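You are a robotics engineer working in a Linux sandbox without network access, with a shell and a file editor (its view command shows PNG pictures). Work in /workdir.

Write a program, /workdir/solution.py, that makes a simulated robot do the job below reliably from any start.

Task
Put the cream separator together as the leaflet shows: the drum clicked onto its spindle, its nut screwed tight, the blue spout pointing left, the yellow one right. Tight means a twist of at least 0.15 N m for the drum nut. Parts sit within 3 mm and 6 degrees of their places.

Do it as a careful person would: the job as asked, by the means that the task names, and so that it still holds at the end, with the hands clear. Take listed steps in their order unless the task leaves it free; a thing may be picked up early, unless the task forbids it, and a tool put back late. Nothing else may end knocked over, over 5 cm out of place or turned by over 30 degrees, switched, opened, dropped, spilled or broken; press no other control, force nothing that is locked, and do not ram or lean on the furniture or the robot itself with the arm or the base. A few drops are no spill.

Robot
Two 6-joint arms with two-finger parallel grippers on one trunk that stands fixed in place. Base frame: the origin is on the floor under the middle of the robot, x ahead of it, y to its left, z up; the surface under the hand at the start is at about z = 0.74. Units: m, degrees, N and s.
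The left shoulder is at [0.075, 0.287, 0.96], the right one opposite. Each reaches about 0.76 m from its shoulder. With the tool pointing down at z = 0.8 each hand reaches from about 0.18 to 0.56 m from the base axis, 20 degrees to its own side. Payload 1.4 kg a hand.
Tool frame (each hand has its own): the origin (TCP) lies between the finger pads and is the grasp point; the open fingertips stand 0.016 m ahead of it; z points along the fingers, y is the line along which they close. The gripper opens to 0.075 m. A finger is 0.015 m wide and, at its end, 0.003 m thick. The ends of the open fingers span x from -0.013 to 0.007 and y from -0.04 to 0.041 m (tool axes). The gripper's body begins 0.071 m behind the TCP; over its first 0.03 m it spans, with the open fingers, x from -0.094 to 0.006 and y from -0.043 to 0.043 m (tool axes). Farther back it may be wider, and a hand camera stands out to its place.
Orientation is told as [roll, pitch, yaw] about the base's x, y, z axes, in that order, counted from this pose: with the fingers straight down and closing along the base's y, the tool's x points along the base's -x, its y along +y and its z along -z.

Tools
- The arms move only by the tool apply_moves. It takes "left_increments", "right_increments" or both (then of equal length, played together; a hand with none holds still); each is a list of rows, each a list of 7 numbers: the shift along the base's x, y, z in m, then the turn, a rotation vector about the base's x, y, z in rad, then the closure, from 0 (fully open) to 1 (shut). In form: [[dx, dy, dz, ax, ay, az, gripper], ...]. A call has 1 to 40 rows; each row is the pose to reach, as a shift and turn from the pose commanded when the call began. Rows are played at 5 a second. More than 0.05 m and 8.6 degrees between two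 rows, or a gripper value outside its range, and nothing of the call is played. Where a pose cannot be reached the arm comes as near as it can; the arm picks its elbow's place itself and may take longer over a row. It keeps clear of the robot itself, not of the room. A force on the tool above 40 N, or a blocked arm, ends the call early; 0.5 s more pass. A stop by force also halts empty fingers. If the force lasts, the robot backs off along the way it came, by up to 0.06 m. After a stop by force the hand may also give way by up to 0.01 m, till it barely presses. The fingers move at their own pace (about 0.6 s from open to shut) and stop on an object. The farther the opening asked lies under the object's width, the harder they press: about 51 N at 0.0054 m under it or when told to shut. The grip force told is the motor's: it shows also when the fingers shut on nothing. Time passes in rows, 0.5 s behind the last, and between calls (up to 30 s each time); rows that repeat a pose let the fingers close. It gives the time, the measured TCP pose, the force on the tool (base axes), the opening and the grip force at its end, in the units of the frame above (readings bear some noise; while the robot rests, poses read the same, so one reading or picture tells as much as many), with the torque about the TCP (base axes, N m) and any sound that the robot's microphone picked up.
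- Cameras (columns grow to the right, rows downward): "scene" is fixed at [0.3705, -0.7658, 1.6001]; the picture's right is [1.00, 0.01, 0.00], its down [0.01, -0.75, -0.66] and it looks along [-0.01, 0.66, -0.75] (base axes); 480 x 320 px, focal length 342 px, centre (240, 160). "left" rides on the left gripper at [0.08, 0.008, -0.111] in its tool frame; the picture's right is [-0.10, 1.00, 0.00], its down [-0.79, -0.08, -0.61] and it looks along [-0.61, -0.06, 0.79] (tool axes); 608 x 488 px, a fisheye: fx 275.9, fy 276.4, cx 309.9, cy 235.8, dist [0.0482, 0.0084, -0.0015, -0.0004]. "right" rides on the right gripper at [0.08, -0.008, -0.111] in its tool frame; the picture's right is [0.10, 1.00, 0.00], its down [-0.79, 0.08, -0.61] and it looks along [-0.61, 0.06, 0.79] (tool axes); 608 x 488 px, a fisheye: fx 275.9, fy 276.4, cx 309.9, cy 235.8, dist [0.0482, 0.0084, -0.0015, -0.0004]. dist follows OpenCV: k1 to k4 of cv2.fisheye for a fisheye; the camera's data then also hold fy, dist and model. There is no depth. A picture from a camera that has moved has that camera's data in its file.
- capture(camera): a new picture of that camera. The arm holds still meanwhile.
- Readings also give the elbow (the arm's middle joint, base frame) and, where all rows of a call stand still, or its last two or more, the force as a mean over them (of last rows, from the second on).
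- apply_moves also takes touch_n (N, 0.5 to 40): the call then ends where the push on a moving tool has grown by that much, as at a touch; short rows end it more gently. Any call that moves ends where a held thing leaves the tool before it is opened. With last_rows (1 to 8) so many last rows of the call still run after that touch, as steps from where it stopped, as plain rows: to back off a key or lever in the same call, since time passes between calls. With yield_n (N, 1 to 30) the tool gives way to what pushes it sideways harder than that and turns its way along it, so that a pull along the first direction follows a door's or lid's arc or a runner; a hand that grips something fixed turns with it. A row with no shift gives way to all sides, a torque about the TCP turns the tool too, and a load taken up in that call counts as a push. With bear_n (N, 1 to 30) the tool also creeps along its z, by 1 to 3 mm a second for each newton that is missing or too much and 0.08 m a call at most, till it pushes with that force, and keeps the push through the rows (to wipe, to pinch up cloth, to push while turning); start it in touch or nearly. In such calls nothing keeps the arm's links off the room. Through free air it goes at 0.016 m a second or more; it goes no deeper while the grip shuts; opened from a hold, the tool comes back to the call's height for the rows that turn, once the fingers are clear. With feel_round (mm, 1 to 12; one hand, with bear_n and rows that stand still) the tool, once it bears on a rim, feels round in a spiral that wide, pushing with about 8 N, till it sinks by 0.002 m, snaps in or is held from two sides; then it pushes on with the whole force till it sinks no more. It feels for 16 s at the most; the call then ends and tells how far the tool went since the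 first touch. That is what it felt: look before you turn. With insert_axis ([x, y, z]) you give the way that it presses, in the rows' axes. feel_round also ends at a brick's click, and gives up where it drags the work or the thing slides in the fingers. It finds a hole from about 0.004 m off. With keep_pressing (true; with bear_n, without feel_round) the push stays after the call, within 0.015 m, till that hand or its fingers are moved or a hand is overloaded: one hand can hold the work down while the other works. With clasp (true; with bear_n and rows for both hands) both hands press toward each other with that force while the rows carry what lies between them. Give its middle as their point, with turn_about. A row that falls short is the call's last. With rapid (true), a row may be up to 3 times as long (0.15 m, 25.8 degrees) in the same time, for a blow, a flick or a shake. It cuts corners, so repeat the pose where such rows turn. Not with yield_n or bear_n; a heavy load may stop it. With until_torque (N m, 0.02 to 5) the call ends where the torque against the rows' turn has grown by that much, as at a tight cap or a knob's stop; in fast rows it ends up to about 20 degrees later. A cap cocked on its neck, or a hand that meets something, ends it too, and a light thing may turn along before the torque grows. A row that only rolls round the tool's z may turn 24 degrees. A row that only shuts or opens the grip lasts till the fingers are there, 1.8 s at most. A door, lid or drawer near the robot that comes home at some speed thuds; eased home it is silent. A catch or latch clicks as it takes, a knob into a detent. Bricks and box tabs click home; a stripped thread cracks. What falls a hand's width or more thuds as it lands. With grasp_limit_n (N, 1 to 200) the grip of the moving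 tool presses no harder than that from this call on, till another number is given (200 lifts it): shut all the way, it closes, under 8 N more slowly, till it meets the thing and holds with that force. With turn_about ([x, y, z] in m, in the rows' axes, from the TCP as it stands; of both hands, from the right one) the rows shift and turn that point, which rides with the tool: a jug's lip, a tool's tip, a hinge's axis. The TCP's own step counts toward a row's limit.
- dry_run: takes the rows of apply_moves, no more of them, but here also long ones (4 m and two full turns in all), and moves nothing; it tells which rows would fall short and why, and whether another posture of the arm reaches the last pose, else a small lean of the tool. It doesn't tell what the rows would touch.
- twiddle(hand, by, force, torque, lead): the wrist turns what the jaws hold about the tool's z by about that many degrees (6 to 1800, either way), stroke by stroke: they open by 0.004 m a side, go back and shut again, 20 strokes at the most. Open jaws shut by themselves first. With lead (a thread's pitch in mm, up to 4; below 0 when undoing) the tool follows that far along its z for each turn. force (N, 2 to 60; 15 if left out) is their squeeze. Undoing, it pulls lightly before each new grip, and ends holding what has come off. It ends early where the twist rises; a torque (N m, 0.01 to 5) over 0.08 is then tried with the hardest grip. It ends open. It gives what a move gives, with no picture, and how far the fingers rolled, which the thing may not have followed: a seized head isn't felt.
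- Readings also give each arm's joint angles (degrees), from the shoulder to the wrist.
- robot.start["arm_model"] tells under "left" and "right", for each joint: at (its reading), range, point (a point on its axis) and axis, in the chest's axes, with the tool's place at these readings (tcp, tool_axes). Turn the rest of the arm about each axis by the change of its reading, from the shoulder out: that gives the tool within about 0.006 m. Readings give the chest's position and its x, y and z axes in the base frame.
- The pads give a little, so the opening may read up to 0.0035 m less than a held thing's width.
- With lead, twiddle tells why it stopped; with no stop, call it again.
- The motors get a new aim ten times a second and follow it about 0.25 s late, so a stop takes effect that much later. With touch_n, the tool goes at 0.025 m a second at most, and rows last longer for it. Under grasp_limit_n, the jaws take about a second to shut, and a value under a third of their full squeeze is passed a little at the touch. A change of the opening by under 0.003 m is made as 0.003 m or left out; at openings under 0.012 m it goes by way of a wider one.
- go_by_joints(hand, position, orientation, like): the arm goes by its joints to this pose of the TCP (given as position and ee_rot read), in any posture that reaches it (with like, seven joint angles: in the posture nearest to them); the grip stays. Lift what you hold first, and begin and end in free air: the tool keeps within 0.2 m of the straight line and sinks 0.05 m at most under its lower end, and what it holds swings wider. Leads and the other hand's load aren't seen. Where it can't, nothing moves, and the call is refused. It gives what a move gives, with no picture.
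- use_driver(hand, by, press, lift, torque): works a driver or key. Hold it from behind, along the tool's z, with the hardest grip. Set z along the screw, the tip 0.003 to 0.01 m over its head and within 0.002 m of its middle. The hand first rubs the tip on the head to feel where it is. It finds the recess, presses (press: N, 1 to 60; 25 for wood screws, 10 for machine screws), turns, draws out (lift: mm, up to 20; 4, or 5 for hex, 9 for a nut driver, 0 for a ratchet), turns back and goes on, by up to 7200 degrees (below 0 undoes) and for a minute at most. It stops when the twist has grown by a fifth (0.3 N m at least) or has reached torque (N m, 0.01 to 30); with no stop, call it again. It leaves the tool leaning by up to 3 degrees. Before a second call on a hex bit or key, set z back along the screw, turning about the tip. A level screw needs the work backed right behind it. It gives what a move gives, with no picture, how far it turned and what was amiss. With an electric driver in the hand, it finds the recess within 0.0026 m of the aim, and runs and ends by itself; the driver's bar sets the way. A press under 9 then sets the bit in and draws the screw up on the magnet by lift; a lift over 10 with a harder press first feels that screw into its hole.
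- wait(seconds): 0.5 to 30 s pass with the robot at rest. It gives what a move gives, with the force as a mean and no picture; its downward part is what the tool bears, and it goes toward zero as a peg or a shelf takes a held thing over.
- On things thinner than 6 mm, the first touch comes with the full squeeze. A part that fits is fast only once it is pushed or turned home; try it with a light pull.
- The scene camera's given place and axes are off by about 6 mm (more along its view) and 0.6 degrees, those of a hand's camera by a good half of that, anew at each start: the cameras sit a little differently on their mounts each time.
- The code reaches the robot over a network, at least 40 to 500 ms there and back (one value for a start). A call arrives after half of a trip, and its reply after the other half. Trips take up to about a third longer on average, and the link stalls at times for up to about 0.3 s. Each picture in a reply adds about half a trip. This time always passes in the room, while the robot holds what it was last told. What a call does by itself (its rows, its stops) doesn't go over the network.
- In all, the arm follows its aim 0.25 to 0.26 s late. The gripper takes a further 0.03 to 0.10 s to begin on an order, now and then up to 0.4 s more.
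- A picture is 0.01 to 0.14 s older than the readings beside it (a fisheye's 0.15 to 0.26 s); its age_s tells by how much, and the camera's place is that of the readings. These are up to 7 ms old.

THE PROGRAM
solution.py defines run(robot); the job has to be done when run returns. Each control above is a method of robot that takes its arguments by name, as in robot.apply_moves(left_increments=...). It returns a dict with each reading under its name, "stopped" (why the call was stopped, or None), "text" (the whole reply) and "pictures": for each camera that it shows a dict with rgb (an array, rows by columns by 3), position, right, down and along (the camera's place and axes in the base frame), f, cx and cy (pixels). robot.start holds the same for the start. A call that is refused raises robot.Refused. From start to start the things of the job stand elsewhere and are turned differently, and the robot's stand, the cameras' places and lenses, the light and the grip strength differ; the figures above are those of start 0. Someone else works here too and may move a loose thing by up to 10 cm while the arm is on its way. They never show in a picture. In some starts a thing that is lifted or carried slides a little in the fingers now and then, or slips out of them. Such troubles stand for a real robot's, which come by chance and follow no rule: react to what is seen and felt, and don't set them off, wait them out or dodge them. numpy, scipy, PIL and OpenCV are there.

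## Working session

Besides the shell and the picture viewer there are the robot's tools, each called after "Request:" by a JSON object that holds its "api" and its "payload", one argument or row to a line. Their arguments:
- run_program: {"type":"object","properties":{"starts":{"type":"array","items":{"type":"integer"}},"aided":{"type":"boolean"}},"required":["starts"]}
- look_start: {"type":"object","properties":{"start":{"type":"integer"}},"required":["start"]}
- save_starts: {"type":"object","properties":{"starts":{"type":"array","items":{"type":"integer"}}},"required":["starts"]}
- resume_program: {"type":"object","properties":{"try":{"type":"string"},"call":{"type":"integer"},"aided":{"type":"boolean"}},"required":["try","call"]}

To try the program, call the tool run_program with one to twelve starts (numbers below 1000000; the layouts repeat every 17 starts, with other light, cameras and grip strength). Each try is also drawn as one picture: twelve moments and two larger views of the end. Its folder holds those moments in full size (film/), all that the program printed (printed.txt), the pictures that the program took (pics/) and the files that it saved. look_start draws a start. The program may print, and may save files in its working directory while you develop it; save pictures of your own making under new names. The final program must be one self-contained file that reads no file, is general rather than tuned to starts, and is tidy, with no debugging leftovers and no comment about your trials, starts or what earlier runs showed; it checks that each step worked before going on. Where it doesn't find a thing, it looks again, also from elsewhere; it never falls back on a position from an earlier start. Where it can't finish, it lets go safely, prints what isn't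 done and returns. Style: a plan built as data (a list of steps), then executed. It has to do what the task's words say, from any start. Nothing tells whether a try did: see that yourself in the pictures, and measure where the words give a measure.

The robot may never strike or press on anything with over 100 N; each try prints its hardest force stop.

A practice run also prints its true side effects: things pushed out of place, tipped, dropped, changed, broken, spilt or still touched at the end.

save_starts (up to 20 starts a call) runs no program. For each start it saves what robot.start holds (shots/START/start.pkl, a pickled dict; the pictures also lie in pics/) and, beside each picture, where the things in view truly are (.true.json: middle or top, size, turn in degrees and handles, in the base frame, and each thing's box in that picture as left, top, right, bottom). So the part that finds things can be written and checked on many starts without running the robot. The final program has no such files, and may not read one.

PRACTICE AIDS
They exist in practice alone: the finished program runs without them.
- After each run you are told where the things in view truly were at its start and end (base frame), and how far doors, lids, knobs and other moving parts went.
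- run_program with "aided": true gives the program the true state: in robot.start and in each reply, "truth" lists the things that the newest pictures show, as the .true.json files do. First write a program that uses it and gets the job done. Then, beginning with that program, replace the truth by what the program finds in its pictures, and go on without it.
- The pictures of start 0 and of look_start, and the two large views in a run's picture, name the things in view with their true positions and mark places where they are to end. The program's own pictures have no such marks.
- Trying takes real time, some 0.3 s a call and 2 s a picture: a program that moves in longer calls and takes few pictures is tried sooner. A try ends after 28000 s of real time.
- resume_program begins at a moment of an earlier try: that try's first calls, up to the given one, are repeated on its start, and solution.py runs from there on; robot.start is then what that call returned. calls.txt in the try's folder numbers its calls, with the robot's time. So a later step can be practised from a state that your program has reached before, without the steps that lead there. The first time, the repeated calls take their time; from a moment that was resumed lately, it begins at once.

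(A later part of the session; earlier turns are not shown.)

```bash
cd /workdir; ls; wc -l src/*.py; cat mk.py; cat src/zdev.py 2>/dev/null || cat zdev.py; cat x2.py
```

```text
arm.py
ba0.py
ba1.py
ba2.py
ba3.py
ba_a.pkl
ba_b.pkl
ba_c.pkl
ba_d.pkl
cal0.py
cal1.py
cal5.pkl
cams0.pkl
colours.pkl
dev.py
ev.py
exp1.py
exp2.py
exp3.py
exp4.py
exp5.py
fing.py
fitk.py
hdr.py
kin.py
lib.py
map0.pkl
map1.pkl
map2.pkl
map3.pkl
map4.pkl
map5.pkl
map6.pkl
map7.pkl
map8.pkl
mk.py
mont.py
o1.txt
o2.txt
pics
plot.py
runs
sh.py
shapes0.py
shots
solution.py
src
start0
sv0.pkl
sv1.pkl
sv2.pkl
sv3.pkl
sv4.pkl
sv5.pkl
sv6.pkl
sv7.pkl
sv8.pkl
t1.py
t10.py
t11.py
t12.py
t13.py
t14.py
t15.py
t16.py
t2.py
t3.py
t4.py
t5.py
t6.py
t7.py
t8.py
t9.py
tri.py
v
vis.py
x1.py
x2.py
x3.py
zdev.py
zoom.py
  188 src/a_geometry.py
  197 src/b_shapes.py
  195 src/c_picture.py
  223 src/d_belief.py
  105 src/e_room.py
  156 src/f_finding.py
  206 src/g_rig.py
  231 src/h_planning.py
  261 src/i_job.py
 1762 total
import sys,glob
a=dict(x.split('=',1) for x in sys.argv[1:])
src=''.join(open(f).read() for f in sorted(glob.glob('/workdir/src/[a-y]_*.py')))
if 'final' not in a:
    src+=open('/workdir/zdev.py').read()+f"\nRESUME={a.get('resume')!r}\nLAST={a.get('last','len(PLAN)')}\n"
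    if 'extra' in a: src+=open(a['extra']).read()
compile(src,'solution.py','exec'); open('/workdir/solution.py','w').write(src)


# ================= dev only
import pickle,os,json,time,sys
np.set_printoptions(suppress=True,linewidth=200,precision=1)
class Spy:
    def __init__(s,r,n=0): s.r=r; s.start=r.start; s.Refused=r.Refused; s.n=n; s.t=0
    def __getattr__(s,name):
        f=getattr(s.r,name)
        def g(**kw):
            r=f(**kw); s.n+=1; s.t=r.get('t',s.t)
            if name not in('capture','dry_run'):
                x=' | '.join(l for l in r['text'].split('\n') if not l.startswith(('t:','left_','right_','chest','left joints','right joints')))
                if x: say('NOTE',x[:400])
            if name=='dry_run' and 'short' in r['text']: say('DRY',r['text'][:300])
            return r
        return g
SPY=[None]; LOGF=open('trace.txt','w') if 'runs/' in os.getcwd() or 1 else None
def say(*a): print(f'[{SPY[0].n} {SPY[0].t:.0f}]',*a,file=LOGF,flush=True)
def rel(job,t):
    p=inverse(job.belief.one('base').pose)@job.belief.where(t); return f'{p[:3,3]*1000} tilt{p[:2,2]/DEG} yaw{heading(p[:,0])/DEG:.0f}'
def short(k): return k.split()[0][:4] if 'spout' in k or k.startswith('top') else k.split()[-1][:4]
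def wrap_method(cls,name,before=None,after=None):
    f=getattr(cls,name)
    def g(self,*a,**k):
        if before: before(self,*a,**k)
        r=f(self,*a,**k)
        if after: after(self,r,*a,**k)
        return r
    setattr(cls,name,g)
CUR={}
def after_pic(rig,p,hand): CUR['pic']=p
def after_look(job,Q,hand):
    p=CUR['pic']; B=job.belief; t=B.held(hand) or CUR.get('thing') or B.one('base')
    if t.pose is None: t=B.one('base')
    say('look',hand[0],' '.join(f'{short(k.kind)}{q:.2f}'.replace('0.','.') for k,q in Q.items() if q is not None and (q<0.5 or k is t or k.kind=='base')),'|',short(t.kind),rel(job,t))
    E=np.vstack([B.visible_edges(p,x,B.where(x))[0] for x in B.known()])
    pickle.dump(dict(jpg=cv2.imencode('.png',np.ascontiguousarray(p.rgb[...,::-1]))[1],focal=p.focal,centre=p.centre,bend=p.bend,pose=p.pose,edges=E.astype(np.float32),target=carry(B.where(t),t.middle),half=t.body.reach*1.3+0.025,things=[(x.kind,B.where(x),x.holder) for x in B.known()],tool=B.tool(hand),width=job.rig.width(hand),hand=hand),open(f'look{SPY[0].n:04}.pkl','wb'))
def after_move(rig,r,hand,postures,pace,free=True):
    t=rig.belief.held(hand)
    if t and JOB and norm(rig.belief.where(t)[:2,3]-rig.belief.one('base').pose[:2,3])<0.03 or not free: say('  move',pace*1000,'err',(tool_at(hand,rig.joints(hand))-tool_at(hand,np.array(postures[-1])))[:3,3]*1000,rel(JOB[0],t) if t else '','F',np.array(rig.reply.get(hand+'_mean force',rig.reply[hand+'_contact_force'])))
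def before_take(job,thing,g):
    CUR['thing']=thing; T=thing.pose@g.pose
    say('TAKE',thing.kind,g.hand,f'cost{g.cost:.1f} w{g.grip.width} tilt{np.arctan2(g.pose[2,0],-g.pose[2,2])/-DEG:.0f} h{g.pose[2,3]*1000:.0f}',T[:3,3]*1000,joints_for(g.hand,T)/DEG,'STAGE' if g.stage is not None else '')
JOB=[]
wrap_method(Rig,'picture',after=after_pic); wrap_method(Job,'look',after=after_look); wrap_method(Rig,'move',after=after_move); wrap_method(Job,'take',before=before_take)
wrap_method(Rig,'set_opening',after=lambda rig,r,hand,o,force=200: say('  grip',f'{o*1000:.0f}->{rig.width(hand)*1000:.1f} {rig.reply[hand+"_grip_force"]}N') if o==0 else None)
def after_play(rig,r,hand,commands,**k):
    F=np.array(rig.reply[hand+'_contact_force'])
    if norm(F)>16: say('  FORCE',F)
wrap_method(Rig,'play',after=after_play)
SERVO=open('servo.txt','w')
def before_learn(sv,q,d,trail):
    if JOB:
        rig=JOB[0].rig; hand=[h for h in SIDE if rig.servos[h] is sv][0]; t=rig.belief.held(hand)
        print(hand,(t.kind if t else 'none').replace(' ','_'),*np.round(np.r_[rig.joints(hand)/DEG,d,trail/DEG,sv.trail(q,d)/DEG],2),file=SERVO,flush=True)
wrap_method(Servo,'learn',before=before_learn)
wrap_method(Rig,'rub',after=lambda rig,r,hand,*a,**k: say('  RUB',rel(JOB[0],rig.belief.held(hand))))
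class Pk(pickle.Pickler):
    def persistent_id(s,o):
        if isinstance(o,Spy): return 'robot'
        if isinstance(o,Turned): return ('shape',ALLSH().index(o))
    def reducer_override(s,o):
        if isinstance(o,type) and globals().get(o.__name__) is o and o.__module__==__name__: return (eval,(o.__name__,))
        return NotImplemented
def ALLSH(): return [x for v in SHAPES.values() for x in v]+[PEG,COLLAR,HOLDER,COLUMN]
class Un(pickle.Unpickler):
    def persistent_load(s,i): return SPY[0] if i=='robot' else ALLSH()[i[1]]
    def find_class(s,m,n):
        if n=='eval': return lambda x: globals()[x]
        return super().find_class(m,n)
def checkpoint(job,i):
    with open(f'state{i:02}.pkl','wb') as f: Pk(f).dump((job,i,SPY[0].n,SPY[0].t))
    say('CHECKPOINT',i,'call',SPY[0].n)
def fixup(job):
    if not hasattr(job.rig.servos['left'],'scale'): job.rig.servos={h:Servo(h) for h in SIDE}
def run(robot):
    SPY[0]=spy=Spy(robot)
    if RESUME: job,first,spy.n,spy.t=Un(open('/workdir/runs/'+RESUME,'rb')).load(); JOB.append(job); fixup(job)
    else:
        job=Job(spy); JOB.append(job); job.survey(); first=0
        say('survey',job.belief.one('base').pose[:3,3]*1000,[t.kind for t in job.belief.things if t.pose is None])
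    try:
        for i in range(first,LAST):
            checkpoint(job,i); job.fit(PLAN[i])
        checkpoint(job,LAST)
        if 'extra' in globals(): extra(job)
    except Trouble as e: say('TROUBLE',e); print('TROUBLE',e)
def extra(job):
    rig=job.rig; B=job.belief; step=PLAN[9]; thing=B.one('drum nut'); hand=thing.holder; sv=rig.servos[hand]
    def about_axis(tool,angle,sink=0): return nudged(tool,np.r_[0,0,-sink,0,0,angle],job.seat_of(step)[:3,3])
    def stroke(angle,sink):
        t0=B.tool(hand); n=int(abs(angle)/(7*DEG))+1; z0=B.where(thing)[2,3]
        path=np.array([B.joints_to(hand,about_axis(t0,angle*s,0.002+sink*s)) for s in np.linspace(0,1,n+1)])
        d=np.sign(np.diff(path,axis=0)); c=np.array([q+sv.trail(q,w) for q,w in zip(path[1:],d)])
        rig.play(hand,np.vstack([c,c[-1],c[-1]]))
        lag=path[-1]-rig.joints(hand); rate=(path[-1]-path[-2])/(angle/n)
        say('STROKE',f'{angle/DEG:.0f}','dz',f'{(B.where(thing)[2,3]-z0)*1000:.1f}','lag',lag/DEG,'tau',np.round(STIFFNESS*lag*rate*-1000),'sum',f'{-np.sum(STIFFNESS*lag*rate):.2f}','lagz',f'{difference(about_axis(t0,angle),B.tool(hand))[5]/DEG:.1f}','T',rig.reply[hand+'_ft_torque'],'w',f'{rig.width(hand)*1000:.1f}',rig.reply[hand+'_grip_force'],'q',rig.joints(hand)/DEG)
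    stroke(-60*DEG,0.0003); job.look(hand)
    g=GRIPS['drum nut'][0]
    def tool_for(yaw):
        R=pointing(yaw,15*DEG); p=job.seat_of(step)[:3,3].copy(); p[2]=B.where(thing)[2,3]+13*MM
        return frame(p-R@PAD,R)
    yaw0=heading(job.seat_of(step)[:3,3]-shoulder(hand))
    for k in range(14):
        pose=B.where(thing); rig.set_opening(hand,0.044); B.suppose(thing,pose,spread(0.3,1,0.3,0.1))
        t0=B.tool(hand); y=wrap(heading(-t0[:3,0])-yaw0)
        rig.move(hand,[B.joints_to(hand,tool_for(yaw0+a)) for a in np.linspace(y,80*DEG,12)],BRISK)
        job.look(hand)
        say('  off',(B.tool(hand)-tool_for(yaw0+80*DEG))[:3,3]*1000)
        rig.set_opening(hand,0,12); B.suppose(thing,thing.pose,spread(1,1,1,1),hand)
        stroke(-160*DEG,0.0008)
        checkpoint(job,21+k)
```

```bash
cd /workdir; cat src/a_geometry.py src/b_shapes.py
```

```text
"""Assembles the cream separator.

The two hand cameras fit the outlines of the parts. One Kalman filter holds the places of the
parts together with the errors of the arms, so every picture also improves the arms' aim. The job
is a list of steps; each is planned against a collision model, carried out, and then checked.
"""
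from copy import deepcopy
from dataclasses import dataclass
from functools import lru_cache

import cv2
import numpy as np
from scipy.spatial.transform import Rotation

MM = 0.001
DEG = np.pi / 180
X, Y, Z = np.eye(3)
TABLE = 0.74
SIDE = {"left": 1, "right": -1}
OTHER = {"left": "right", "right": "left"}
RANDOM = np.random.default_rng(0)


class Trouble(Exception):
    """A step could not be done as planned."""


# ---------------------------------------------------------------- frames


def norm(v):
    return np.sqrt(np.sum(np.square(v), axis=-1))


def unit(v):
    return v / np.maximum(norm(v), 1e-12)[..., None]


def turn(vector):
    return cv2.Rodrigues(np.array(vector, float))[0]


def turn_vector(rotation):
    return Rotation.from_matrix(rotation).as_rotvec()


def turn_onto(a, b):
    """The least rotation that takes direction a to direction b."""
    axis = np.cross(a, b)
    if norm(axis) < 1e-9:
        return np.eye(3) if a @ b > 0 else turn(np.pi * unit(np.cross(a, X + Y / 3)))
    return turn(unit(axis) * np.arctan2(norm(axis), a @ b))


def angle_between(a, b):
    return np.arctan2(norm(np.cross(a, b)), a @ b)


def wrap(angle):
    return (angle + np.pi) % (2 * np.pi) - np.pi


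def frame(position=(0, 0, 0), rotation=np.eye(3)):
    pose = np.eye(4)
    pose[:3, :3], pose[:3, 3] = rotation, position
    return pose


def inverse(pose):
    return frame(-pose[:3, 3] @ pose[:3, :3], pose[:3, :3].T)


def carry(pose, points):
    return points @ pose[:3, :3].T + pose[:3, 3]


def shifted(pose, shift):
    return frame(pose[:3, 3] + shift, pose[:3, :3])


def nudged(pose, twist, centre):
    """The pose shifted by twist[:3] and turned about centre by twist[3:]."""
    rotation = turn(twist[3:])
    return frame(centre + twist[:3] + rotation @ (pose[:3, 3] - centre), rotation @ pose[:3, :3])


def difference(to, start):
    return np.r_[to[:3, 3] - start[:3, 3], turn_vector(to[:3, :3] @ start[:3, :3].T)]


def blend(start, to, share):
    return nudged(start, share * difference(to, start), start[:3, 3])


def twists(centre, axes=np.eye(3)):
    """Shifts along the axes and turns about them through centre, as twists at the origin."""
    return np.block([[axes, np.cross(centre, axes.T).T], [np.zeros((3, 3)), axes]])


def heading(vector):
    return np.arctan2(vector[1], vector[0])


# ---------------------------------------------------------------- the arms' geometry

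DOWN = np.diag([-1.0, 1.0, -1.0])
JOINT_LOW = np.array([-140, -60, 25, -88, 2, -118]) * DEG
JOINT_HIGH = np.array([110, 118, 160, 88, 178, 118]) * DEG
WRIST_TO_TOOL = np.array([0.044, 0, 0.1663])
OPEN = 0.075


def shoulder(hand):
    return np.array([0.06, 0.3 * SIDE[hand], 0.96])


def pointing(yaw, pitch, roll=0.0):
    """The tool turned to yaw, its fingers leaning forward from straight down by pitch."""
    return turn(yaw * Z) @ turn(-pitch * Y) @ turn(roll * X) @ DOWN


def about(axis, angles):
    """Rotations about a coordinate axis, one for each angle."""
    i, j = (axis + 1) % 3, (axis + 2) % 3
    rotation = np.zeros(np.shape(angles) + (3, 3))
    rotation[..., axis, axis] = 1
    rotation[..., i, i] = rotation[..., j, j] = np.cos(angles)
    rotation[..., j, i] = np.sin(angles)
    rotation[..., i, j] = -np.sin(angles)
    return rotation


def linkage(hand, joints):
    """Tool poses, points on the joint axes and the axes, for any array of postures."""
    s = SIDE[hand]
    links = [((0, 0, 0), 2, -s, 0), ((0.02, 0, 0), 1, 1, 0), ((0, 0, 0.264), 1, 1, 0),
             ((-0.06, 0, 0.245), 1, 1, 0), ((0, 0, 0.074), 0, -s, np.pi / 2), ((0, 0, 0), 2, -s, 0)]
    point, rotation, points, axes = shoulder(hand), about(2, 0 * joints[..., 0]), [], []
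    for i, (offset, axis, sense, zero) in enumerate(links):
        point = point + rotation @ offset
        points.append(point)
        axes.append(sense * rotation[..., axis])
        rotation = rotation @ about(axis, sense * (joints[..., i] - zero))
    tool = np.zeros(joints.shape[:-1] + (4, 4))
    tool[..., :3, :3], tool[..., :3, 3], tool[..., 3, 3] = rotation, point + rotation @ WRIST_TO_TOOL, 1
    return tool, np.stack(points, -2), np.stack(axes, -2)


def tool_at(hand, joints):
    return linkage(hand, joints)[0]


def joints_for(hand, tool):
    """The elbow-up posture for any array of tool poses; beyond reach the elbow is straight."""
    s, rotation = SIDE[hand], tool[..., :3, :3]
    wrist = tool[..., :3, 3] - rotation @ WRIST_TO_TOOL - shoulder(hand)
    yaw = np.arctan2(wrist[..., 1], wrist[..., 0])
    local = about(2, -yaw) @ rotation
    pitch = np.arctan2(local[..., 0, 2], local[..., 2, 2]) % (2 * np.pi)
    lean = -np.arcsin(np.clip(local[..., 1, 2], -1, 1))
    local = about(0, -lean) @ about(1, -pitch) @ local
    roll = np.arctan2(local[..., 1, 0], local[..., 0, 0])
    out = norm(wrist[..., :2]) - 0.02 - 0.074 * np.sin(pitch)
    up = wrist[..., 2] - 0.074 * np.cos(pitch)
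    upper, lower = 0.264, np.hypot(0.245, 0.06)
    bend = np.arccos(np.clip((out**2 + up**2 - upper**2 - lower**2) / (2 * upper * lower), -1, 1))
    lift = np.arctan2(out, up) - np.arctan2(lower * np.sin(bend), upper + lower * np.cos(bend))
    elbow = bend + np.arctan2(0.06, 0.245)
    return np.stack([-s * yaw, lift, elbow, pitch - lift - elbow, np.pi / 2 - s * lean, -s * roll], -1)


def point_slopes(hand, joints, point):
    """How a point that rides with the tool moves with each joint."""
    _, points, axes = linkage(hand, joints)
    return np.cross(axes, point - points).T


def joint_room(joints):
    return np.minimum(joints - JOINT_LOW, JOINT_HIGH - joints).min(-1)


def weight_torques(tool, points, axes):
    """The torque that the arm's own weight puts on each joint."""
    middles = [(points[1] + points[2]) / 2, (points[2] + points[3]) / 2, points[3], points[4],
               points[4] + 0.07 * tool[:3, 2]]
    masses = np.triu(np.tile([0, 1.2, 0.9, 0.4, 0.4, 0.6], (6, 1)))[:, 1:]
    levers = np.einsum("jm,jmk->jk", masses, np.array(middles)[None] - points[:, None])
    return np.sum(axes * np.cross(levers, -9.81 * Z), axis=1)


# ---------------------------------------------------------------- shapes

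AROUND = 80 * MM


class Turned:
    """A body of revolution: a closed profile of (radius, height) in mm, counter-clockwise.

    Corners listed as dull make no dependable line in a picture.
    """

    def __init__(self, profile, dull=(), place=np.eye(4)):
        self.corners = np.array(profile, float) * MM
        self.dull, self.place = dull, place
        self.sides = np.roll(self.corners, -1, 0) - self.corners
        self.lengths = norm(self.sides)
        self.normals = unit(self.sides[:, ::-1] * [1, -1])
        self.levels = np.sum(self.normals * self.corners, axis=1)
        self.radius, self.height = self.corners.max(0)
        self.reach = np.hypot(self.radius, self.height / 2)

    def hides(self, points, eye):
        """Which points the body hides from the eye, all in its own frame."""
        far = norm(eye - points)[:, None]
        ray = (eye - points) / far
        a, b = self.normals.T
        e, g = self.levels - b * points[:, 2:], -b * ray[:, 2:]
        pp, rr, pr = (np.sum(u[:, :2] * v[:, :2], axis=1, keepdims=True)
                      for u, v in ((points, points), (ray, ray), (points, ray)))
        square = a * a * rr - g * g
        square[np.abs(square) < 1e-12] = 1e-12
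        under_root = e * e * rr - 2 * e * g * pr + g * g * pp - a * a * (pp * rr - pr * pr)
        root = np.abs(a) * np.sqrt(np.maximum(under_root, 0))
        hidden = np.zeros(len(points), bool)
        for sign in (1, -1):
            t = (e * g - a * a * pr + sign * root) / square
            r = np.sqrt(np.maximum(pp + 2 * t * pr + t * t * rr, 0)) - self.corners[:, 0]
            z = points[:, 2:] + t * ray[:, 2:] - self.corners[:, 1]
            share = (r * self.sides[:, 0] + z * self.sides[:, 1]) / self.lengths**2
            hidden |= ((t > 0.8 * MM) & (t < far) & (share >= 0) & (share <= 1)
                       & (under_root >= 0) & (np.abs(a * r + b * z) < 1e-5)).any(1)
        return hidden

    def edges(self, eye, step):
        """Points and tangents of the rims and silhouettes that the eye sees."""
        points, tangents, toward = [], [], heading(eye)
        for i, (r, z) in enumerate(self.corners):
            if r > 0 and i not in self.dull:
                count = max(10, int(2 * np.pi * r / step))
                rings = about(2, toward + (np.arange(count) + 0.5) * 2 * np.pi / count)
                points.append(rings @ [r, 0, z])
                tangents.append(rings @ Y)
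            outward, upward = self.normals[i]
            if outward > 0.05 and self.lengths[i] > 3 * MM:
                graze = (self.levels[i] - upward * eye[2]) / (outward * max(norm(eye[:2]), 1e-6))
                count = max(1, int(self.lengths[i] / step))
                line = self.corners[i] + (np.arange(count)[:, None] + 0.5) / count * self.sides[i]
                for sign in (1, -1) if abs(graze) < 0.98 else ():
                    plane = np.array([about(2, toward + sign * np.arccos(graze))[:, 0], Z])
                    points.append(line @ plane)
                    tangents.append(np.tile(unit(self.sides[i]) @ plane, (count, 1)))
        points, tangents = np.vstack(points), np.vstack(tangents)
        seen = ~self.hides(points, eye)
        return points[seen], tangents[seen]

    @lru_cache(None)
    def gap_table(self):
        """Signed distance to the profile on a millimetre grid."""
        outline = ((self.corners + [0, AROUND]) / MM).astype(np.float32)
        outline[outline[:, 0] == 0, 0] = -20
        size = (int((self.radius + AROUND) / MM), int((self.height + 2 * AROUND) / MM))
        return -MM * np.array([[cv2.pointPolygonTest(outline, (float(r), float(z)), True)
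                                for z in range(size[1])] for r in range(size[0])], np.float32)

    def gap(self, points):
        table = self.gap_table()
        r = np.minimum(norm(points[..., :2]) / MM + 0.5, len(table) - 1).astype(int)
        z = np.clip((points[..., 2] + AROUND) / MM + 0.5, 0, table.shape[1] - 1).astype(int)
        return table[r, z]

    @lru_cache(None)
    def templates(self):
        """Edge points, their tangents and inner points, as seen from every tenth degree off the axis."""
        skin, views = self.skin(self.reach / 8), []
        for angle in np.arange(19) * 10 * DEG:
            sideways = turn(angle * Y)
            eye = self.height / 2 * Z + 0.33 * sideways[:, 2] + 1e-4 * X
            points, tangents = self.edges(eye, self.reach / 10)
            inner = skin[~self.hides(skin, eye)]
            behind = inner + 2 * (inner - eye)
            cover = sum(self.hides(behind + 7 * MM * side, eye).astype(int) for side in np.r_[sideways.T[:2], -sideways.T[:2]])
            inner = inner[cover == cover.max()]
            views.append([part[np.linspace(0, len(part) - 1, count).astype(int)]
                          for part, count in ((points, 48), (tangents, 48), (inner, 16))])
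        return [np.array(part, np.float32) for part in zip(*views)]

    def rests(self):
        """Each way to lie on a flat top, as the axis's tilt and the origin's height."""
        both = np.vstack([self.corners, self.corners * [-1, 1]])
        hull = cv2.convexHull(both.astype(np.float32))[:, 0].astype(float)
        found = [(0.0, 0.0)]
        for a, b in zip(hull, np.roll(hull, -1, 0)):
            down = unit(b - a)[::-1] * [1, -1]
            share = (np.array([0, 0.35 * self.height]) - a) @ (b - a) / ((b - a) @ (b - a))
            if down[0] > -1e-6 and down[1] > -0.99 and norm(b - a) > 10 * MM and 0 < share < 1:
                found.append((np.arccos(-down[1]), down @ a))
        return found

    @lru_cache(None)
    def skin(self, step):
        """Points that cover the surface."""
        rings = []
        for corner, side, length in zip(self.corners, self.sides, self.lengths):
            for share in np.arange(0, 1, min(1, step / length)):
                r, z = corner + share * side
                count = max(1, int(2 * np.pi * r / step))
                rings.append(about(2, np.arange(count) * 2 * np.pi / count) @ [r, 0, z])
        return np.vstack(rings)


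def rod(radius, length, place=np.eye(4), dull=()):
    return Turned([(0, 0), (radius, 0), (radius, length), (0, length)], dull, place)


NOZZLE = rod(8.4, 70, frame([0.058, 0, 0.021], turn(95 * DEG * Y)), dull=(1, 2))
SCREWS = [rod(5, 2, frame([0, side * 0.084, 0.005]), dull=(1,)) for side in (1, -1)]
SHAPES = {
    "base": [Turned([(0, 0), (74, 0), (73.8, 6.5), (66, 10), (58, 92.8), (52, 92.8), (52, 85), (14, 85),
                     (14, 89), (5.2, 89), (5.2, 97.6), (3.5, 99.3), (0, 99.3)], dull=(7, 9))] + SCREWS,
    "drum bottom": [Turned([(0, 12), (6.1, 12), (6.1, 0), (28, 0), (28, 11.5), (36, 11.5), (36, 16.3),
                            (11.3, 16.3), (11.3, 32.5), (6.6, 32.5), (6.6, 73.5), (4.7, 73.5), (4.7, 86),
                            (3.5, 88), (0, 88)], dull=(1, 4, 7, 9, 11))],
    "cone disc": [Turned([(27, 0), (28, 0), (28, 1.8), (14, 18.3), (7.4, 18.3), (7.4, 16), (13, 16)],
                         dull=(0, 5, 6))],
    "top disc": [Turned([(27, 0), (28, 0), (28, 1.8), (14, 18.3), (12, 18.3), (12, 30), (7.3, 30), (7.3, 16),
                         (13, 16)], dull=(0, 4, 7, 8))],
    "drum hood": [Turned([(31, 0), (33, 0), (33, 29.7), (17.2, 48), (17.2, 58), (7.1, 58), (7.1, 55), (14, 55),
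                          (14, 47), (31, 27)], dull=(0, 6, 7, 8, 9))],
    "drum nut": [Turned([(5.4, 0), (15, 0), (15, 13), (5.4, 13)], dull=(0,))],
    "skim spout": [Turned([(38.3, 5.5), (48, 5.5), (48, 0), (50.5, 0), (50.5, 5.5), (55, 5.5), (55, 50),
                           (51.8, 50), (51.8, 8), (41.5, 8), (41.5, 22), (38.3, 22)],
                          dull=(1, 2, 3, 4, 8, 9)), NOZZLE],
    "cream spout": [Turned([(23.7, 26), (42, 5.5), (48, 5.5), (48, 0), (50.5, 0), (50.5, 5.5), (55, 5.5), (55, 50),
                            (51.8, 50), (51.8, 8), (43, 8), (27.1, 26), (27.1, 28.8), (23.7, 28.8)],
                           dull=(0, 1, 2, 3, 4, 5, 9, 10, 11)), NOZZLE],
    "float chamber": [Turned([(7, 5.5), (48, 5.5), (48, 0), (50.5, 0), (50.5, 5.5), (55, 5.5), (55, 36), (52, 36),
                              (52, 8), (32.5, 8), (32.5, 15), (29.5, 15), (29.5, 8), (7, 8)],
                             dull=(0, 1, 2, 3, 4, 8, 9, 12))],
    "milk float": [Turned([(0, 0), (28, 0), (28, 14.3), (0, 16)])],
    "milk tank": [Turned([(0, 0), (50, 0), (50, 8), (85, 34.4), (85.2, 99.8), (81.7, 99.8), (81.6, 36.4), (48, 9),
                          (12, 9), (12, 25.7), (7.8, 25.7), (7.8, 5), (0, 5)], dull=(1, 2, 8, 11))],
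    "tank stopper": [Turned([(0, 0), (5.5, 0), (5.5, 97), (10.6, 102), (10.6, 120), (0, 122)], dull=(1, 2))],
}
SPOUTS = ("skim spout", "cream spout")
HUE_OF = {"base": "green", "top disc": "red", "drum nut": "brass", "skim spout": "blue", "cream spout": "yellow",
          "milk float": "orange", "tank stopper": "black"}

# A finger's outline in the tool frame, y counted from its pad: tip, kink and shoulder of the
# face that the camera sees, then the two ends of the far edge.
FINGER = np.array([[6.1, 2.8, 14.4], [6.3, 7.4, -12.4], [6.4, 25, -54.6], [-6.4, -0.2, 14.1], [-51.9, 2, -39]]) * MM
FINGER_WEDGES = [
    np.array([[6.3, 0, 15], [6.3, 2.8, 15], [-6.4, 0, 15], [-6.4, 2.8, 15],
              [6.3, 0, -12.4], [6.3, 7.4, -12.4], [-29, 0, -12.4], [-29, 7.4, -12.4]]) * MM,
    np.array([[6.3, 0, -12.4], [6.3, 7.4, -12.4], [-29, 0, -12.4], [-29, 7.4, -12.4],
              [6.4, 3, -55], [6.4, 25, -55], [-66, 3, -55], [-66, 25, -55]]) * MM,
    np.array([[6.4, 3, -55], [6.4, 25, -55], [-94, 3, -55], [-94, 25, -55],
              [6.4, 3, -71], [6.4, 25, -71], [-94, 3, -71], [-94, 25, -71]]) * MM,
]
PALM = np.array([[x, y, z] for z in (-62, -101) for x in (6.4, -94) for y in (-48, 48)]) * MM
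MOUNT = {hand: frame([0.0805, 0.008 * s, -0.111], Rotation.from_matrix(
    [[-0.0976 * s, -0.78711, -0.60904], [0.99523, -0.07711 * s, -0.05983 * s], [0, -0.61197, 0.79088]]).as_matrix())
    for hand, s in SIDE.items()}


def both_fingers(points, width):
    return [points * [1, s, 1] + [0, s * width / 2, 0] for s in (-1, 1)]


def finger_edges(width):
    points, tangents = [], []
    for s, finger in zip((-1, 1), both_fingers(FINGER, width)):
        for a, b, first, last, count in ((0, 1, 0.1, 0.85, 8), (1, 2, 0.12, 0.8, 14), (3, 4, 0.05, 0.7, 14)):
            points.append(finger[a] + np.linspace(first, last, count)[:, None] * (finger[b] - finger[a]))
            tangents.append(np.tile(unit(finger[b] - finger[a]), (count, 1)))
        points.append([finger[0] - s * 2.1 * MM * Y])
        tangents.append([Y])
    return np.vstack(points), np.vstack(tangents)


def solid(corners, counts):
    """Points on the faces of a block given by its eight corners."""
    u, v, w = np.meshgrid(*(np.linspace(0, 1, n) for n in counts), indexing="ij")
    outer = (u % 1 == 0) | (v % 1 == 0) | (w % 1 == 0)
    u, v, w = (np.stack([1 - t[outer], t[outer]], 1) for t in (u, v, w))
    return np.einsum("ni,nj,nk,ijkd->nd", u, v, w, corners.reshape(2, 2, 2, 3))
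```

```bash
cd /workdir; cat src/c_picture.py src/d_belief.py
```

```text
# ---------------------------------------------------------------- pictures

DIRECTIONS = 8

# Hues as log(red / green) and log(blue / green) against the table's wood, and their widths.
HUES = {"green": (-0.85, 0.2, 0.25, 0.16), "blue": (-0.75, 0.72, 0.25, 0.2), "yellow": (-0.11, -0.75, 0.13, 0.32),
        "red": (0.75, 0.1, 0.3, 0.25), "orange": (0.24, -0.38, 0.13, 0.25), "brass": (-0.1, -0.6, 0.14, 0.28),
        "grey": (-0.31, 0.38, 0.11, 0.17), "black": (-0.13, 0.14, 0.2, 0.25)}
TABLE_TOP = np.stack(np.meshgrid(np.arange(0.3, 0.68, 0.012), np.arange(-0.55, 0.6, 0.012), [TABLE]), -1).reshape(-1, 3)


def smooth(image, sigma):
    return cv2.GaussianBlur(image, (0, 0), sigma)


class Picture:
    """A hand camera's picture, with the readings of both arms at its moment."""

    def __init__(self, data, hand, readings):
        self.hand, self.readings = hand, readings
        self.rgb = np.asarray(data["rgb"])[:400]
        self.focal = np.array([data["f"], data["fy"]])
        self.centre = np.array([data["cx"], data["cy"]]) - 0.5
        self.bend = np.r_[np.array(data["dist"])[::-1], 1]
        self.tone = smooth(np.sqrt(self.rgb.astype(np.float32) + 8), 0.6)
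        self.size = np.array(self.rgb.shape[1::-1])
        self.pose = self.clear = None
        self.maps = {}

    def aim(self, pose, mount):
        """Takes the camera's pose, and masks the lens's rim and the gripper."""
        self.pose = pose
        clear = np.zeros(self.rgb.shape[:2], np.uint8)
        cv2.circle(clear, tuple(self.centre.astype(int).tolist()), 312, 1, -1)
        clear[:4] = clear[:, :4] = clear[:, -4:] = clear[-35:] = 0
        width = self.readings[self.hand].width
        for block in [PALM] + [f for wedge in FINGER_WEDGES for f in both_fingers(wedge, width)]:
            pixels = self.lens(carry(inverse(mount), solid(block, (4, 4, 4))))
            hull = cv2.convexHull(np.rint(pixels).astype(np.int32))
            cv2.fillConvexPoly(clear, hull, 0)
            cv2.polylines(clear, [hull], True, 0, 6)
        self.clear = clear > 0

    def lens(self, points):
        off_axis = np.maximum(np.hypot(points[..., 0], points[..., 1]), 1e-9)
        angle = np.minimum(np.arctan2(off_axis, points[..., 2]), 1.6)
        scale = angle * np.polyval(self.bend, angle * angle) / off_axis
        return points[..., :2] * scale[..., None] * self.focal + self.centre

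    @property
    def eye(self):
        return self.pose[:3, 3]

    def project(self, points):
        return self.lens((points - self.eye) @ self.pose[:3, :3])

    def cells(self, pixels):
        cells = np.clip(pixels + 0.5, 0, self.size - 1).astype(np.int32)
        return cells[..., 1], cells[..., 0]

    def shows(self, points):
        return self.clear[self.cells(self.project(points))]

    def linear(self, points, tangents, centre):
        """Pixels of edge points, the edges' normals, and how the pixels follow a twist about centre."""
        pixels = self.project(points)
        slope = (self.project(points[:, None] + 1e-5 * np.eye(3)) - pixels[:, None]).transpose(0, 2, 1) / 1e-5
        along = unit(np.einsum("nij,nj->ni", slope, tangents))
        follow = np.concatenate([slope, np.cross((points - centre)[:, None], slope)], axis=2)
        return pixels, along[:, ::-1] * [1, -1], follow

    def edge_map(self, blur):
        """Edge strength from 0 to 1 for each direction of the normal, spread over blur pixels."""
        if blur not in self.maps:
            gx, gy = (cv2.Sobel(self.tone, -1, *d, ksize=3) / 8 for d in ((1, 0), (0, 1)))
            xx, xy, yy = ((a * b).sum(2) for a, b in ((gx, gx), (gx, gy), (gy, gy)))
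            size = np.sqrt(xx + yy) + 1e-6
            ridge = np.clip(size / smooth(size, 1.5) - 0.7, 0, 0.5) * 2
            strength = ridge * size**2 / (size**2 + 0.3**2)
            layers = []
            for angle in np.arange(DIRECTIONS) * np.pi / DIRECTIONS:
                c, s = float(np.cos(angle)), float(np.sin(angle))
                layer = strength * ((c * c * xx + 2 * c * s * xy + s * s * yy) / size**2) ** 6
                layers.append(np.minimum(smooth(layer, blur) * max(1, blur), 1) * 255)
            self.maps[blur] = np.array(layers, np.uint8)
        return self.maps[blur]

    def wood(self):
        """The table's colour, where enough of it shows."""
        colours = self.rgb[self.cells(self.project(TABLE_TOP[self.shows(TABLE_TOP)]))].astype(float) + 6
        brown = (colours[:, 0] > 1.1 * colours[:, 1]) & (colours[:, 1] > colours[:, 2])
        return np.median(colours[brown], 0) if brown.sum() > 150 else None

    def hue_score(self, pixels, hue, wood):
        """From 0 to 1, how much the pixels have this hue; "pale" is all that isn't "brown" as wood is."""
        if hue not in self.maps:
            shade = np.log((smooth(self.rgb.astype(np.float32), 0.8) + 6) / wood.astype(np.float32))
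            tint = shade[..., ::2] - shade[..., 1:2]
            if hue in ("pale", "brown"):
                score = (tint @ [-1, 0.5] > 0.28) == (hue == "pale")
            else:
                score = np.exp(-0.5 * np.sum(((tint - HUES[hue][:2]) / HUES[hue][2:]) ** 2, axis=2))
            if hue == "black":
                score *= np.clip(-3 * shade[..., 1] - 0.9, 0, 1)
            self.maps[hue] = (255 * score).astype(np.uint8)
        return self.maps[hue][self.cells(pixels)] * np.float32(1 / 255)

    def edge_score(self, pixels, normals, blur):
        layer = np.rint(np.arctan2(normals[..., 1], normals[..., 0]) * DIRECTIONS / np.pi).astype(int) % DIRECTIONS
        return self.edge_map(blur)[(layer, *self.cells(pixels))] * np.float32(1 / 255)

    def match(self, pixels, normals, within):
        """How far along each normal the nearest clear edge lies, and how far to trust it."""
        steps = np.arange(-2 * within - 3, 2 * within + 4) * 0.5
        lines = (pixels[:, None] + steps[:, None] * normals[:, None]).astype(np.float32)
        along = (normals[:, None, ::-1] * [1, -1]).astype(np.float32)
        tone = sum(cv2.remap(self.tone, lines + k * along, None, cv2.INTER_LINEAR) for k in (-1, 0, 1)) / 3
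        rise, steps = norm(tone[:, 2:] - tone[:, :-2]), steps[2:-2]
        before, here, after = rise[:, :-2], rise[:, 1:-1], rise[:, 2:]
        merit = ((here >= before) & (here > after) & (np.abs(steps) <= within)) * np.sqrt(np.maximum(here - 0.12, 0))
        merit = merit * np.exp(-0.5 * (steps / (0.6 * within)) ** 2)
        best = np.arange(len(pixels)), merit.argmax(1)
        a, b, c = before[best], here[best], after[best]
        offset = steps[best[1]] + 0.25 * (c - a) / np.maximum(2 * b - a - c, 1e-6)
        found = merit[best] > 0
        return offset * found, found * b * b / (b * b + 0.3**2)


def root(covariance):
    values, vectors = np.linalg.eigh(covariance)
    return vectors * np.sqrt(np.maximum(values, 0))


def search_outline(picture, points, tangents, centre, covariance):
    """The twist that lays an outline best onto the picture's edges, within its uncertainty."""
    few = slice(None, None, max(1, len(points) // 90))
    pixels, normals, follow = picture.linear(points[few], tangents[few], centre)
    scale = root(covariance)
    follow = follow @ scale
    spreads, axes = np.linalg.eigh(np.einsum("nij,nik->jk", follow, follow) / len(pixels))
    spreads = np.sqrt(np.maximum(spreads, 1e-12))
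    if spreads[-1] < 0.9:
        return np.zeros(6)
    tries = 1.3 * RANDOM.normal(size=(int(np.clip(150 * spreads[-1] * spreads[-2] ** 0.5, 400, 6000)), 6))
    tries[0] = 0
    for blur, jitter in [(4, 3), (4, 2), (2, 2), (2, 1.2), (1, 1), (1, 0.6), (1, 0.4)]:
        if blur > 1 and blur > spreads[-1] / 1.5:
            continue
        places = pixels + (tries @ follow.reshape(-1, 6).T).reshape(len(tries), -1, 2)
        merit = picture.edge_score(places, normals, blur).mean(1) - 0.003 * np.sum(tries**2, axis=1)
        best = tries[np.argsort(-merit)[:8 * blur + 4]]
        step = RANDOM.normal(size=(len(best) * 30, 6)) * np.minimum(jitter / spreads, 0.4)
        tries = np.vstack([best, np.repeat(best, 30, 0) + step @ axes.T])
    return scale @ best[0]


@dataclass
class Sighting:
    """What one picture tells of a thing's pose: information about a twist from the expected one."""

    information: np.ndarray
    pull: np.ndarray
    quality: float
    surprise: float
    count: int


def fit_outline(picture, outline, centre, covariance):
    """Fits an outline, a function of the twist from its expected pose; None if too little shows."""
    points, tangents = outline(np.zeros(6))
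    if len(points) < 14:
        return None
    twist = search_outline(picture, points, tangents, centre, covariance)
    for within in (3, 2, 1.5, 1.5):
        points, tangents = outline(twist)
        if len(points) < 14:
            return None
        pixels, normals, follow = picture.linear(points, tangents, centre + twist[:3])
        offset, trust = picture.match(pixels, normals, within)
        slope = np.einsum("ni,nij->nj", normals, follow)
        weight = trust / (1 + (offset / (0.3 * within)) ** 2) / 0.5**2
        information = slope.T @ (slope * weight[:, None])
        pull = slope.T @ (weight * offset) + information @ twist
        twist = covariance @ np.linalg.solve(np.eye(6) + information @ covariance, pull)
    distance = norm(centre - picture.eye)
    sight = unit(centre - picture.eye)
    wobble = np.diag([(0.0006 * distance) ** 2] * 3 + [(0.25 * DEG) ** 2] * 3)
    wobble[:3, :3] += (0.003 * distance) ** 2 * np.outer(sight, sight)
    soften = np.linalg.inv(np.eye(6) + information @ wobble)
    information, pull = soften @ information, soften @ pull
    weighed = np.linalg.solve(np.eye(6) + information @ covariance, pull)
    quality = np.mean(trust * np.exp(-0.5 * (offset / 0.6) ** 2))
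    return Sighting(information, pull, quality, np.sqrt(abs(weighed @ covariance @ weighed)), len(points))


# ---------------------------------------------------------------- what is known


@dataclass
class Reading:
    """An arm's joints as read, how far they trail their command, and the gripper's opening."""

    joints: np.ndarray
    trail: np.ndarray
    width: float


class Thing:
    """A part of the separator. Its pose is in the base frame, or in the tool frame of its holder."""

    def __init__(self, kind, slot):
        self.kind, self.slot = kind, slot
        self.shapes = SHAPES[kind]
        self.body, self.hue = self.shapes[0], HUE_OF.get(kind, "grey")
        self.middle = self.body.height / 2 * Z
        self.pose = self.holder = None
        self.fitted = False
        self.misses = 0

    def bodies(self, pose):
        return [(shape, pose @ shape.place) for shape in self.shapes]


# An arm's errors: joint offsets, sag under weight, backlash, the place of its foot, the camera's
# mount, and a slack that changes as the arm moves.
OFFSET, SAG, LASH, FOOT, SEAT, SLACK = (slice(6 * i, 6 * i + 6) for i in range(6))
ARM_GUESS = np.r_[np.zeros(6), np.array([0, 0.04, 0, 0.28, 0.28, 0]) * DEG,
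                  [-0.35, -0.04, -0.03, -0.05, -0.22, -0.2], np.zeros(18)]
ARM_SPREAD = np.r_[[1.8 * DEG] * 6, np.array([0, 0.04, 0.06, 0.2, 0.2, 0.1]) * DEG, [0.15, 0.05, 0.05, 0.08, 0.12, 0.12],
                   [2.5 * MM] * 3, [0.5 * DEG] * 3, [3 * MM] * 3, [0.3 * DEG] * 3, [0.45 * MM] * 3, [0.1 * DEG] * 3]
LEAST_QUALITY = 0.42


def spread(across, up, tilt, yaw):
    """A pose's standard deviations, from millimetres and degrees."""
    return np.array([across * MM, across * MM, up * MM, tilt * DEG, tilt * DEG, yaw * DEG])


class Belief:
    """One Kalman filter over the errors of both arms and the poses of all things."""

    def __init__(self, kinds):
        self.arm_slot = {hand: 36 * i + np.arange(36) for i, hand in enumerate(SIDE)}
        self.things = [Thing(kind, 72 + 6 * i + np.arange(6)) for i, kind in enumerate(kinds)]
        self.errors = {hand: ARM_GUESS.copy() for hand in SIDE}
        self.covariance = np.diag(np.r_[ARM_SPREAD, ARM_SPREAD, np.zeros(6 * len(kinds))] ** 2)
        self.readings = {}
        self.woods = {hand: [] for hand in SIDE}

    def all(self, kind):
        return [thing for thing in self.things if thing.kind == kind]

    def one(self, kind):
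        return self.all(kind)[0]

    def known(self):
        return [thing for thing in self.things if thing.pose is not None]

    def held(self, hand):
        return next((thing for thing in self.things if thing.holder == hand), None)

    def follow(self, readings):
        """Takes new readings; the farther an arm has moved, the less is known of its slack."""
        for hand, reading in readings.items():
            moved = norm(reading.joints - self.readings.get(hand, reading).joints)
            keep = np.exp(-moved / (20 * DEG) - 0.25 * min(1, moved / DEG) - 0.02)
            slot = self.arm_slot[hand][SLACK]
            self.errors[hand][SLACK] *= keep
            self.covariance[slot] *= keep
            self.covariance[:, slot] *= keep
            self.covariance[slot, slot] += (1 - keep**2) * ARM_SPREAD[SLACK] ** 2
        self.readings = readings

    def true_tool(self, hand, joints, trail=np.zeros(6)):
        """Where the tool truly is at these readings, and how that depends on the arm's errors."""
        errors = self.errors[hand]
        tool, points, axes = linkage(hand, joints)
        torques = weight_torques(tool, points, axes)
        hinges = np.vstack([np.cross(points, axes).T, axes.T])
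        slopes = np.hstack([hinges, hinges * torques, hinges * trail, twists(shoulder(hand)),
                            np.zeros((6, 6)), twists(tool[:3, 3])])
        tool = tool_at(hand, joints + errors[OFFSET] + errors[SAG] * torques + errors[LASH] * trail)
        tool = nudged(tool, errors[FOOT], shoulder(hand))
        return nudged(tool, errors[SLACK], tool[:3, 3]), slopes

    def tool(self, hand):
        return self.true_tool(hand, self.readings[hand].joints, self.readings[hand].trail)[0]

    def joints_to(self, hand, tool, trail=np.zeros(6)):
        """The readings at which the tool truly has this pose."""
        wanted = tool
        for _ in range(4):
            wanted = wanted @ inverse(self.true_tool(hand, joints_for(hand, wanted), trail)[0]) @ tool
        return joints_for(hand, wanted)

    def joint_errors(self, hand):
        """About how far the true joint angles lie from their readings."""
        usual = np.array([10, 25, 75, 65, 90, 0]) * DEG
        return joints_for(hand, self.true_tool(hand, usual)[0]) - usual

    def mount(self, hand):
        return nudged(MOUNT[hand], self.errors[hand][SEAT], MOUNT[hand][:3, 3])

    def where(self, thing):
        return self.tool(thing.holder) @ thing.pose if thing.holder else thing.pose

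    def suppose(self, thing, pose, deviations, holder=None):
        """Forgets what was known of a thing and starts from this pose, given in the base frame."""
        parent = self.tool(holder) if holder else np.eye(4)
        thing.pose, thing.holder = inverse(parent) @ pose, holder
        axes = np.kron(np.eye(2), parent[:3, :3])
        self.covariance[thing.slot] = self.covariance[:, thing.slot] = 0
        self.covariance[np.ix_(thing.slot, thing.slot)] = axes.T @ np.diag(deviations**2) @ axes

    def loosen(self, thing, deviations):
        """Allows that the thing may have moved by about this much."""
        axes = np.kron(np.eye(2), self.tool(thing.holder)[:3, :3] if thing.holder else np.eye(3))
        self.covariance[np.ix_(thing.slot, thing.slot)] += axes.T @ np.diag(deviations**2) @ axes

    def tool_slopes(self, hand):
        slopes = np.zeros((6, len(self.covariance)))
        slopes[:, self.arm_slot[hand]] = self.true_tool(hand, self.readings[hand].joints, self.readings[hand].trail)[1]
        return slopes

    def camera_slopes(self, hand):
        slopes, tool = self.tool_slopes(hand), self.tool(hand)
        slopes[:, self.arm_slot[hand][SEAT]] = twists((tool @ self.mount(hand))[:3, 3], tool[:3, :3])
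        return slopes

    def thing_slopes(self, thing):
        slopes = self.tool_slopes(thing.holder) if thing.holder else np.zeros((6, len(self.covariance)))
        axes = self.tool(thing.holder)[:3, :3] if thing.holder else np.eye(3)
        slopes[:, thing.slot] = twists(carry(self.where(thing), thing.middle), axes)
        return slopes

    def absorb(self, slopes, sighting):
        shared = self.covariance @ slopes.T
        gain = shared @ np.linalg.inv(np.eye(6) + sighting.information @ slopes @ shared)
        change = gain @ sighting.pull
        self.covariance -= gain @ sighting.information @ shared.T
        self.covariance = (self.covariance + self.covariance.T) / 2
        for hand in SIDE:
            self.errors[hand] += change[self.arm_slot[hand]]
        for thing in self.known():
            thing.pose = nudged(thing.pose, change[thing.slot], carry(thing.pose, thing.middle))

    def measure(self, picture, outline, centre, slopes, least):
        """Fits an outline and gives the quality; learns from it if that is at least the least."""
        slopes = np.linalg.solve(twists(centre), slopes - self.camera_slopes(picture.hand))
        sighting = fit_outline(picture, outline, centre, slopes @ self.covariance @ slopes.T)
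        if sighting is None:
            return None
        if sighting.surprise > 4.5:
            return 0.0
        if sighting.quality >= least:
            self.absorb(slopes, sighting)
            picture.pose = self.tool(picture.hand) @ self.mount(picture.hand)
        return sighting.quality

    def attend(self, picture):
        self.follow(picture.readings)
        picture.aim(self.tool(picture.hand) @ self.mount(picture.hand), self.mount(picture.hand))
        if len(self.woods[picture.hand]) < 9 and (wood := picture.wood()) is not None:
            self.woods[picture.hand].append(wood)

    def hue_score(self, picture, pixels, hue):
        return picture.hue_score(pixels, hue, np.median(self.woods[picture.hand], 0))

    def see_fingers(self, picture):
        tool = self.tool(picture.hand)
        points, tangents = finger_edges(picture.readings[picture.hand].width)

        def outline(twist):
            pose = nudged(tool, twist, tool[:3, 3])
            return carry(pose, points), tangents @ pose[:3, :3].T

        self.measure(picture, outline, tool[:3, 3], self.tool_slopes(picture.hand), 0.6)
        picture.aim(picture.pose, self.mount(picture.hand))

    def bodies(self, but):
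        return [body for thing in self.known() if thing is not but for body in thing.bodies(self.where(thing))]

    def visible_edges(self, picture, thing, pose):
        """A thing's edges at this pose, without those that anything hides."""
        step = 3.5 * norm(carry(pose, thing.middle) - picture.eye) / picture.focal[0]
        own, rest, all_points, all_tangents = thing.bodies(pose), self.bodies(but=thing), [], []
        for shape, place in own:
            points, tangents = shape.edges(carry(inverse(place), picture.eye), step)
            points, tangents = carry(place, points), tangents @ place[:3, :3].T
            seen = picture.shows(points)
            rays = unit(points - picture.eye)
            for body, stand in own + rest:
                middle = carry(stand, body.height / 2 * Z) - picture.eye
                near = seen & (middle @ middle - (rays @ middle) ** 2 < body.reach**2)
                if stand is not place and near.any():
                    back = inverse(stand)
                    seen[near] = ~body.hides(carry(back, points[near]), carry(back, picture.eye))
            all_points.append(points[seen])
            all_tangents.append(tangents[seen])
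        return np.vstack(all_points), np.vstack(all_tangents)

    def see(self, picture, thing, least=LEAST_QUALITY):
        """The quality of a thing's fit in a picture, from 0 to 1; None if it is out of view."""
        pose = self.where(thing)
        centre = carry(pose, thing.middle)
        if angle_between(centre - picture.eye, picture.pose[:3, 2]) > 70 * DEG:
            return None
        last = {}

        def outline(twist):
            if not last or norm((twist - last["twist"]) * [1, 1, 1, 0.05, 0.05, 0.05]) > 1.2 * MM:
                last.update(twist=twist, edges=self.visible_edges(picture, thing, nudged(pose, twist, centre)))
            change = nudged(pose, twist, centre) @ inverse(nudged(pose, last["twist"], centre))
            return carry(change, last["edges"][0]), last["edges"][1] @ change[:3, :3].T

        return self.measure(picture, outline, centre, self.thing_slopes(thing), least)
```

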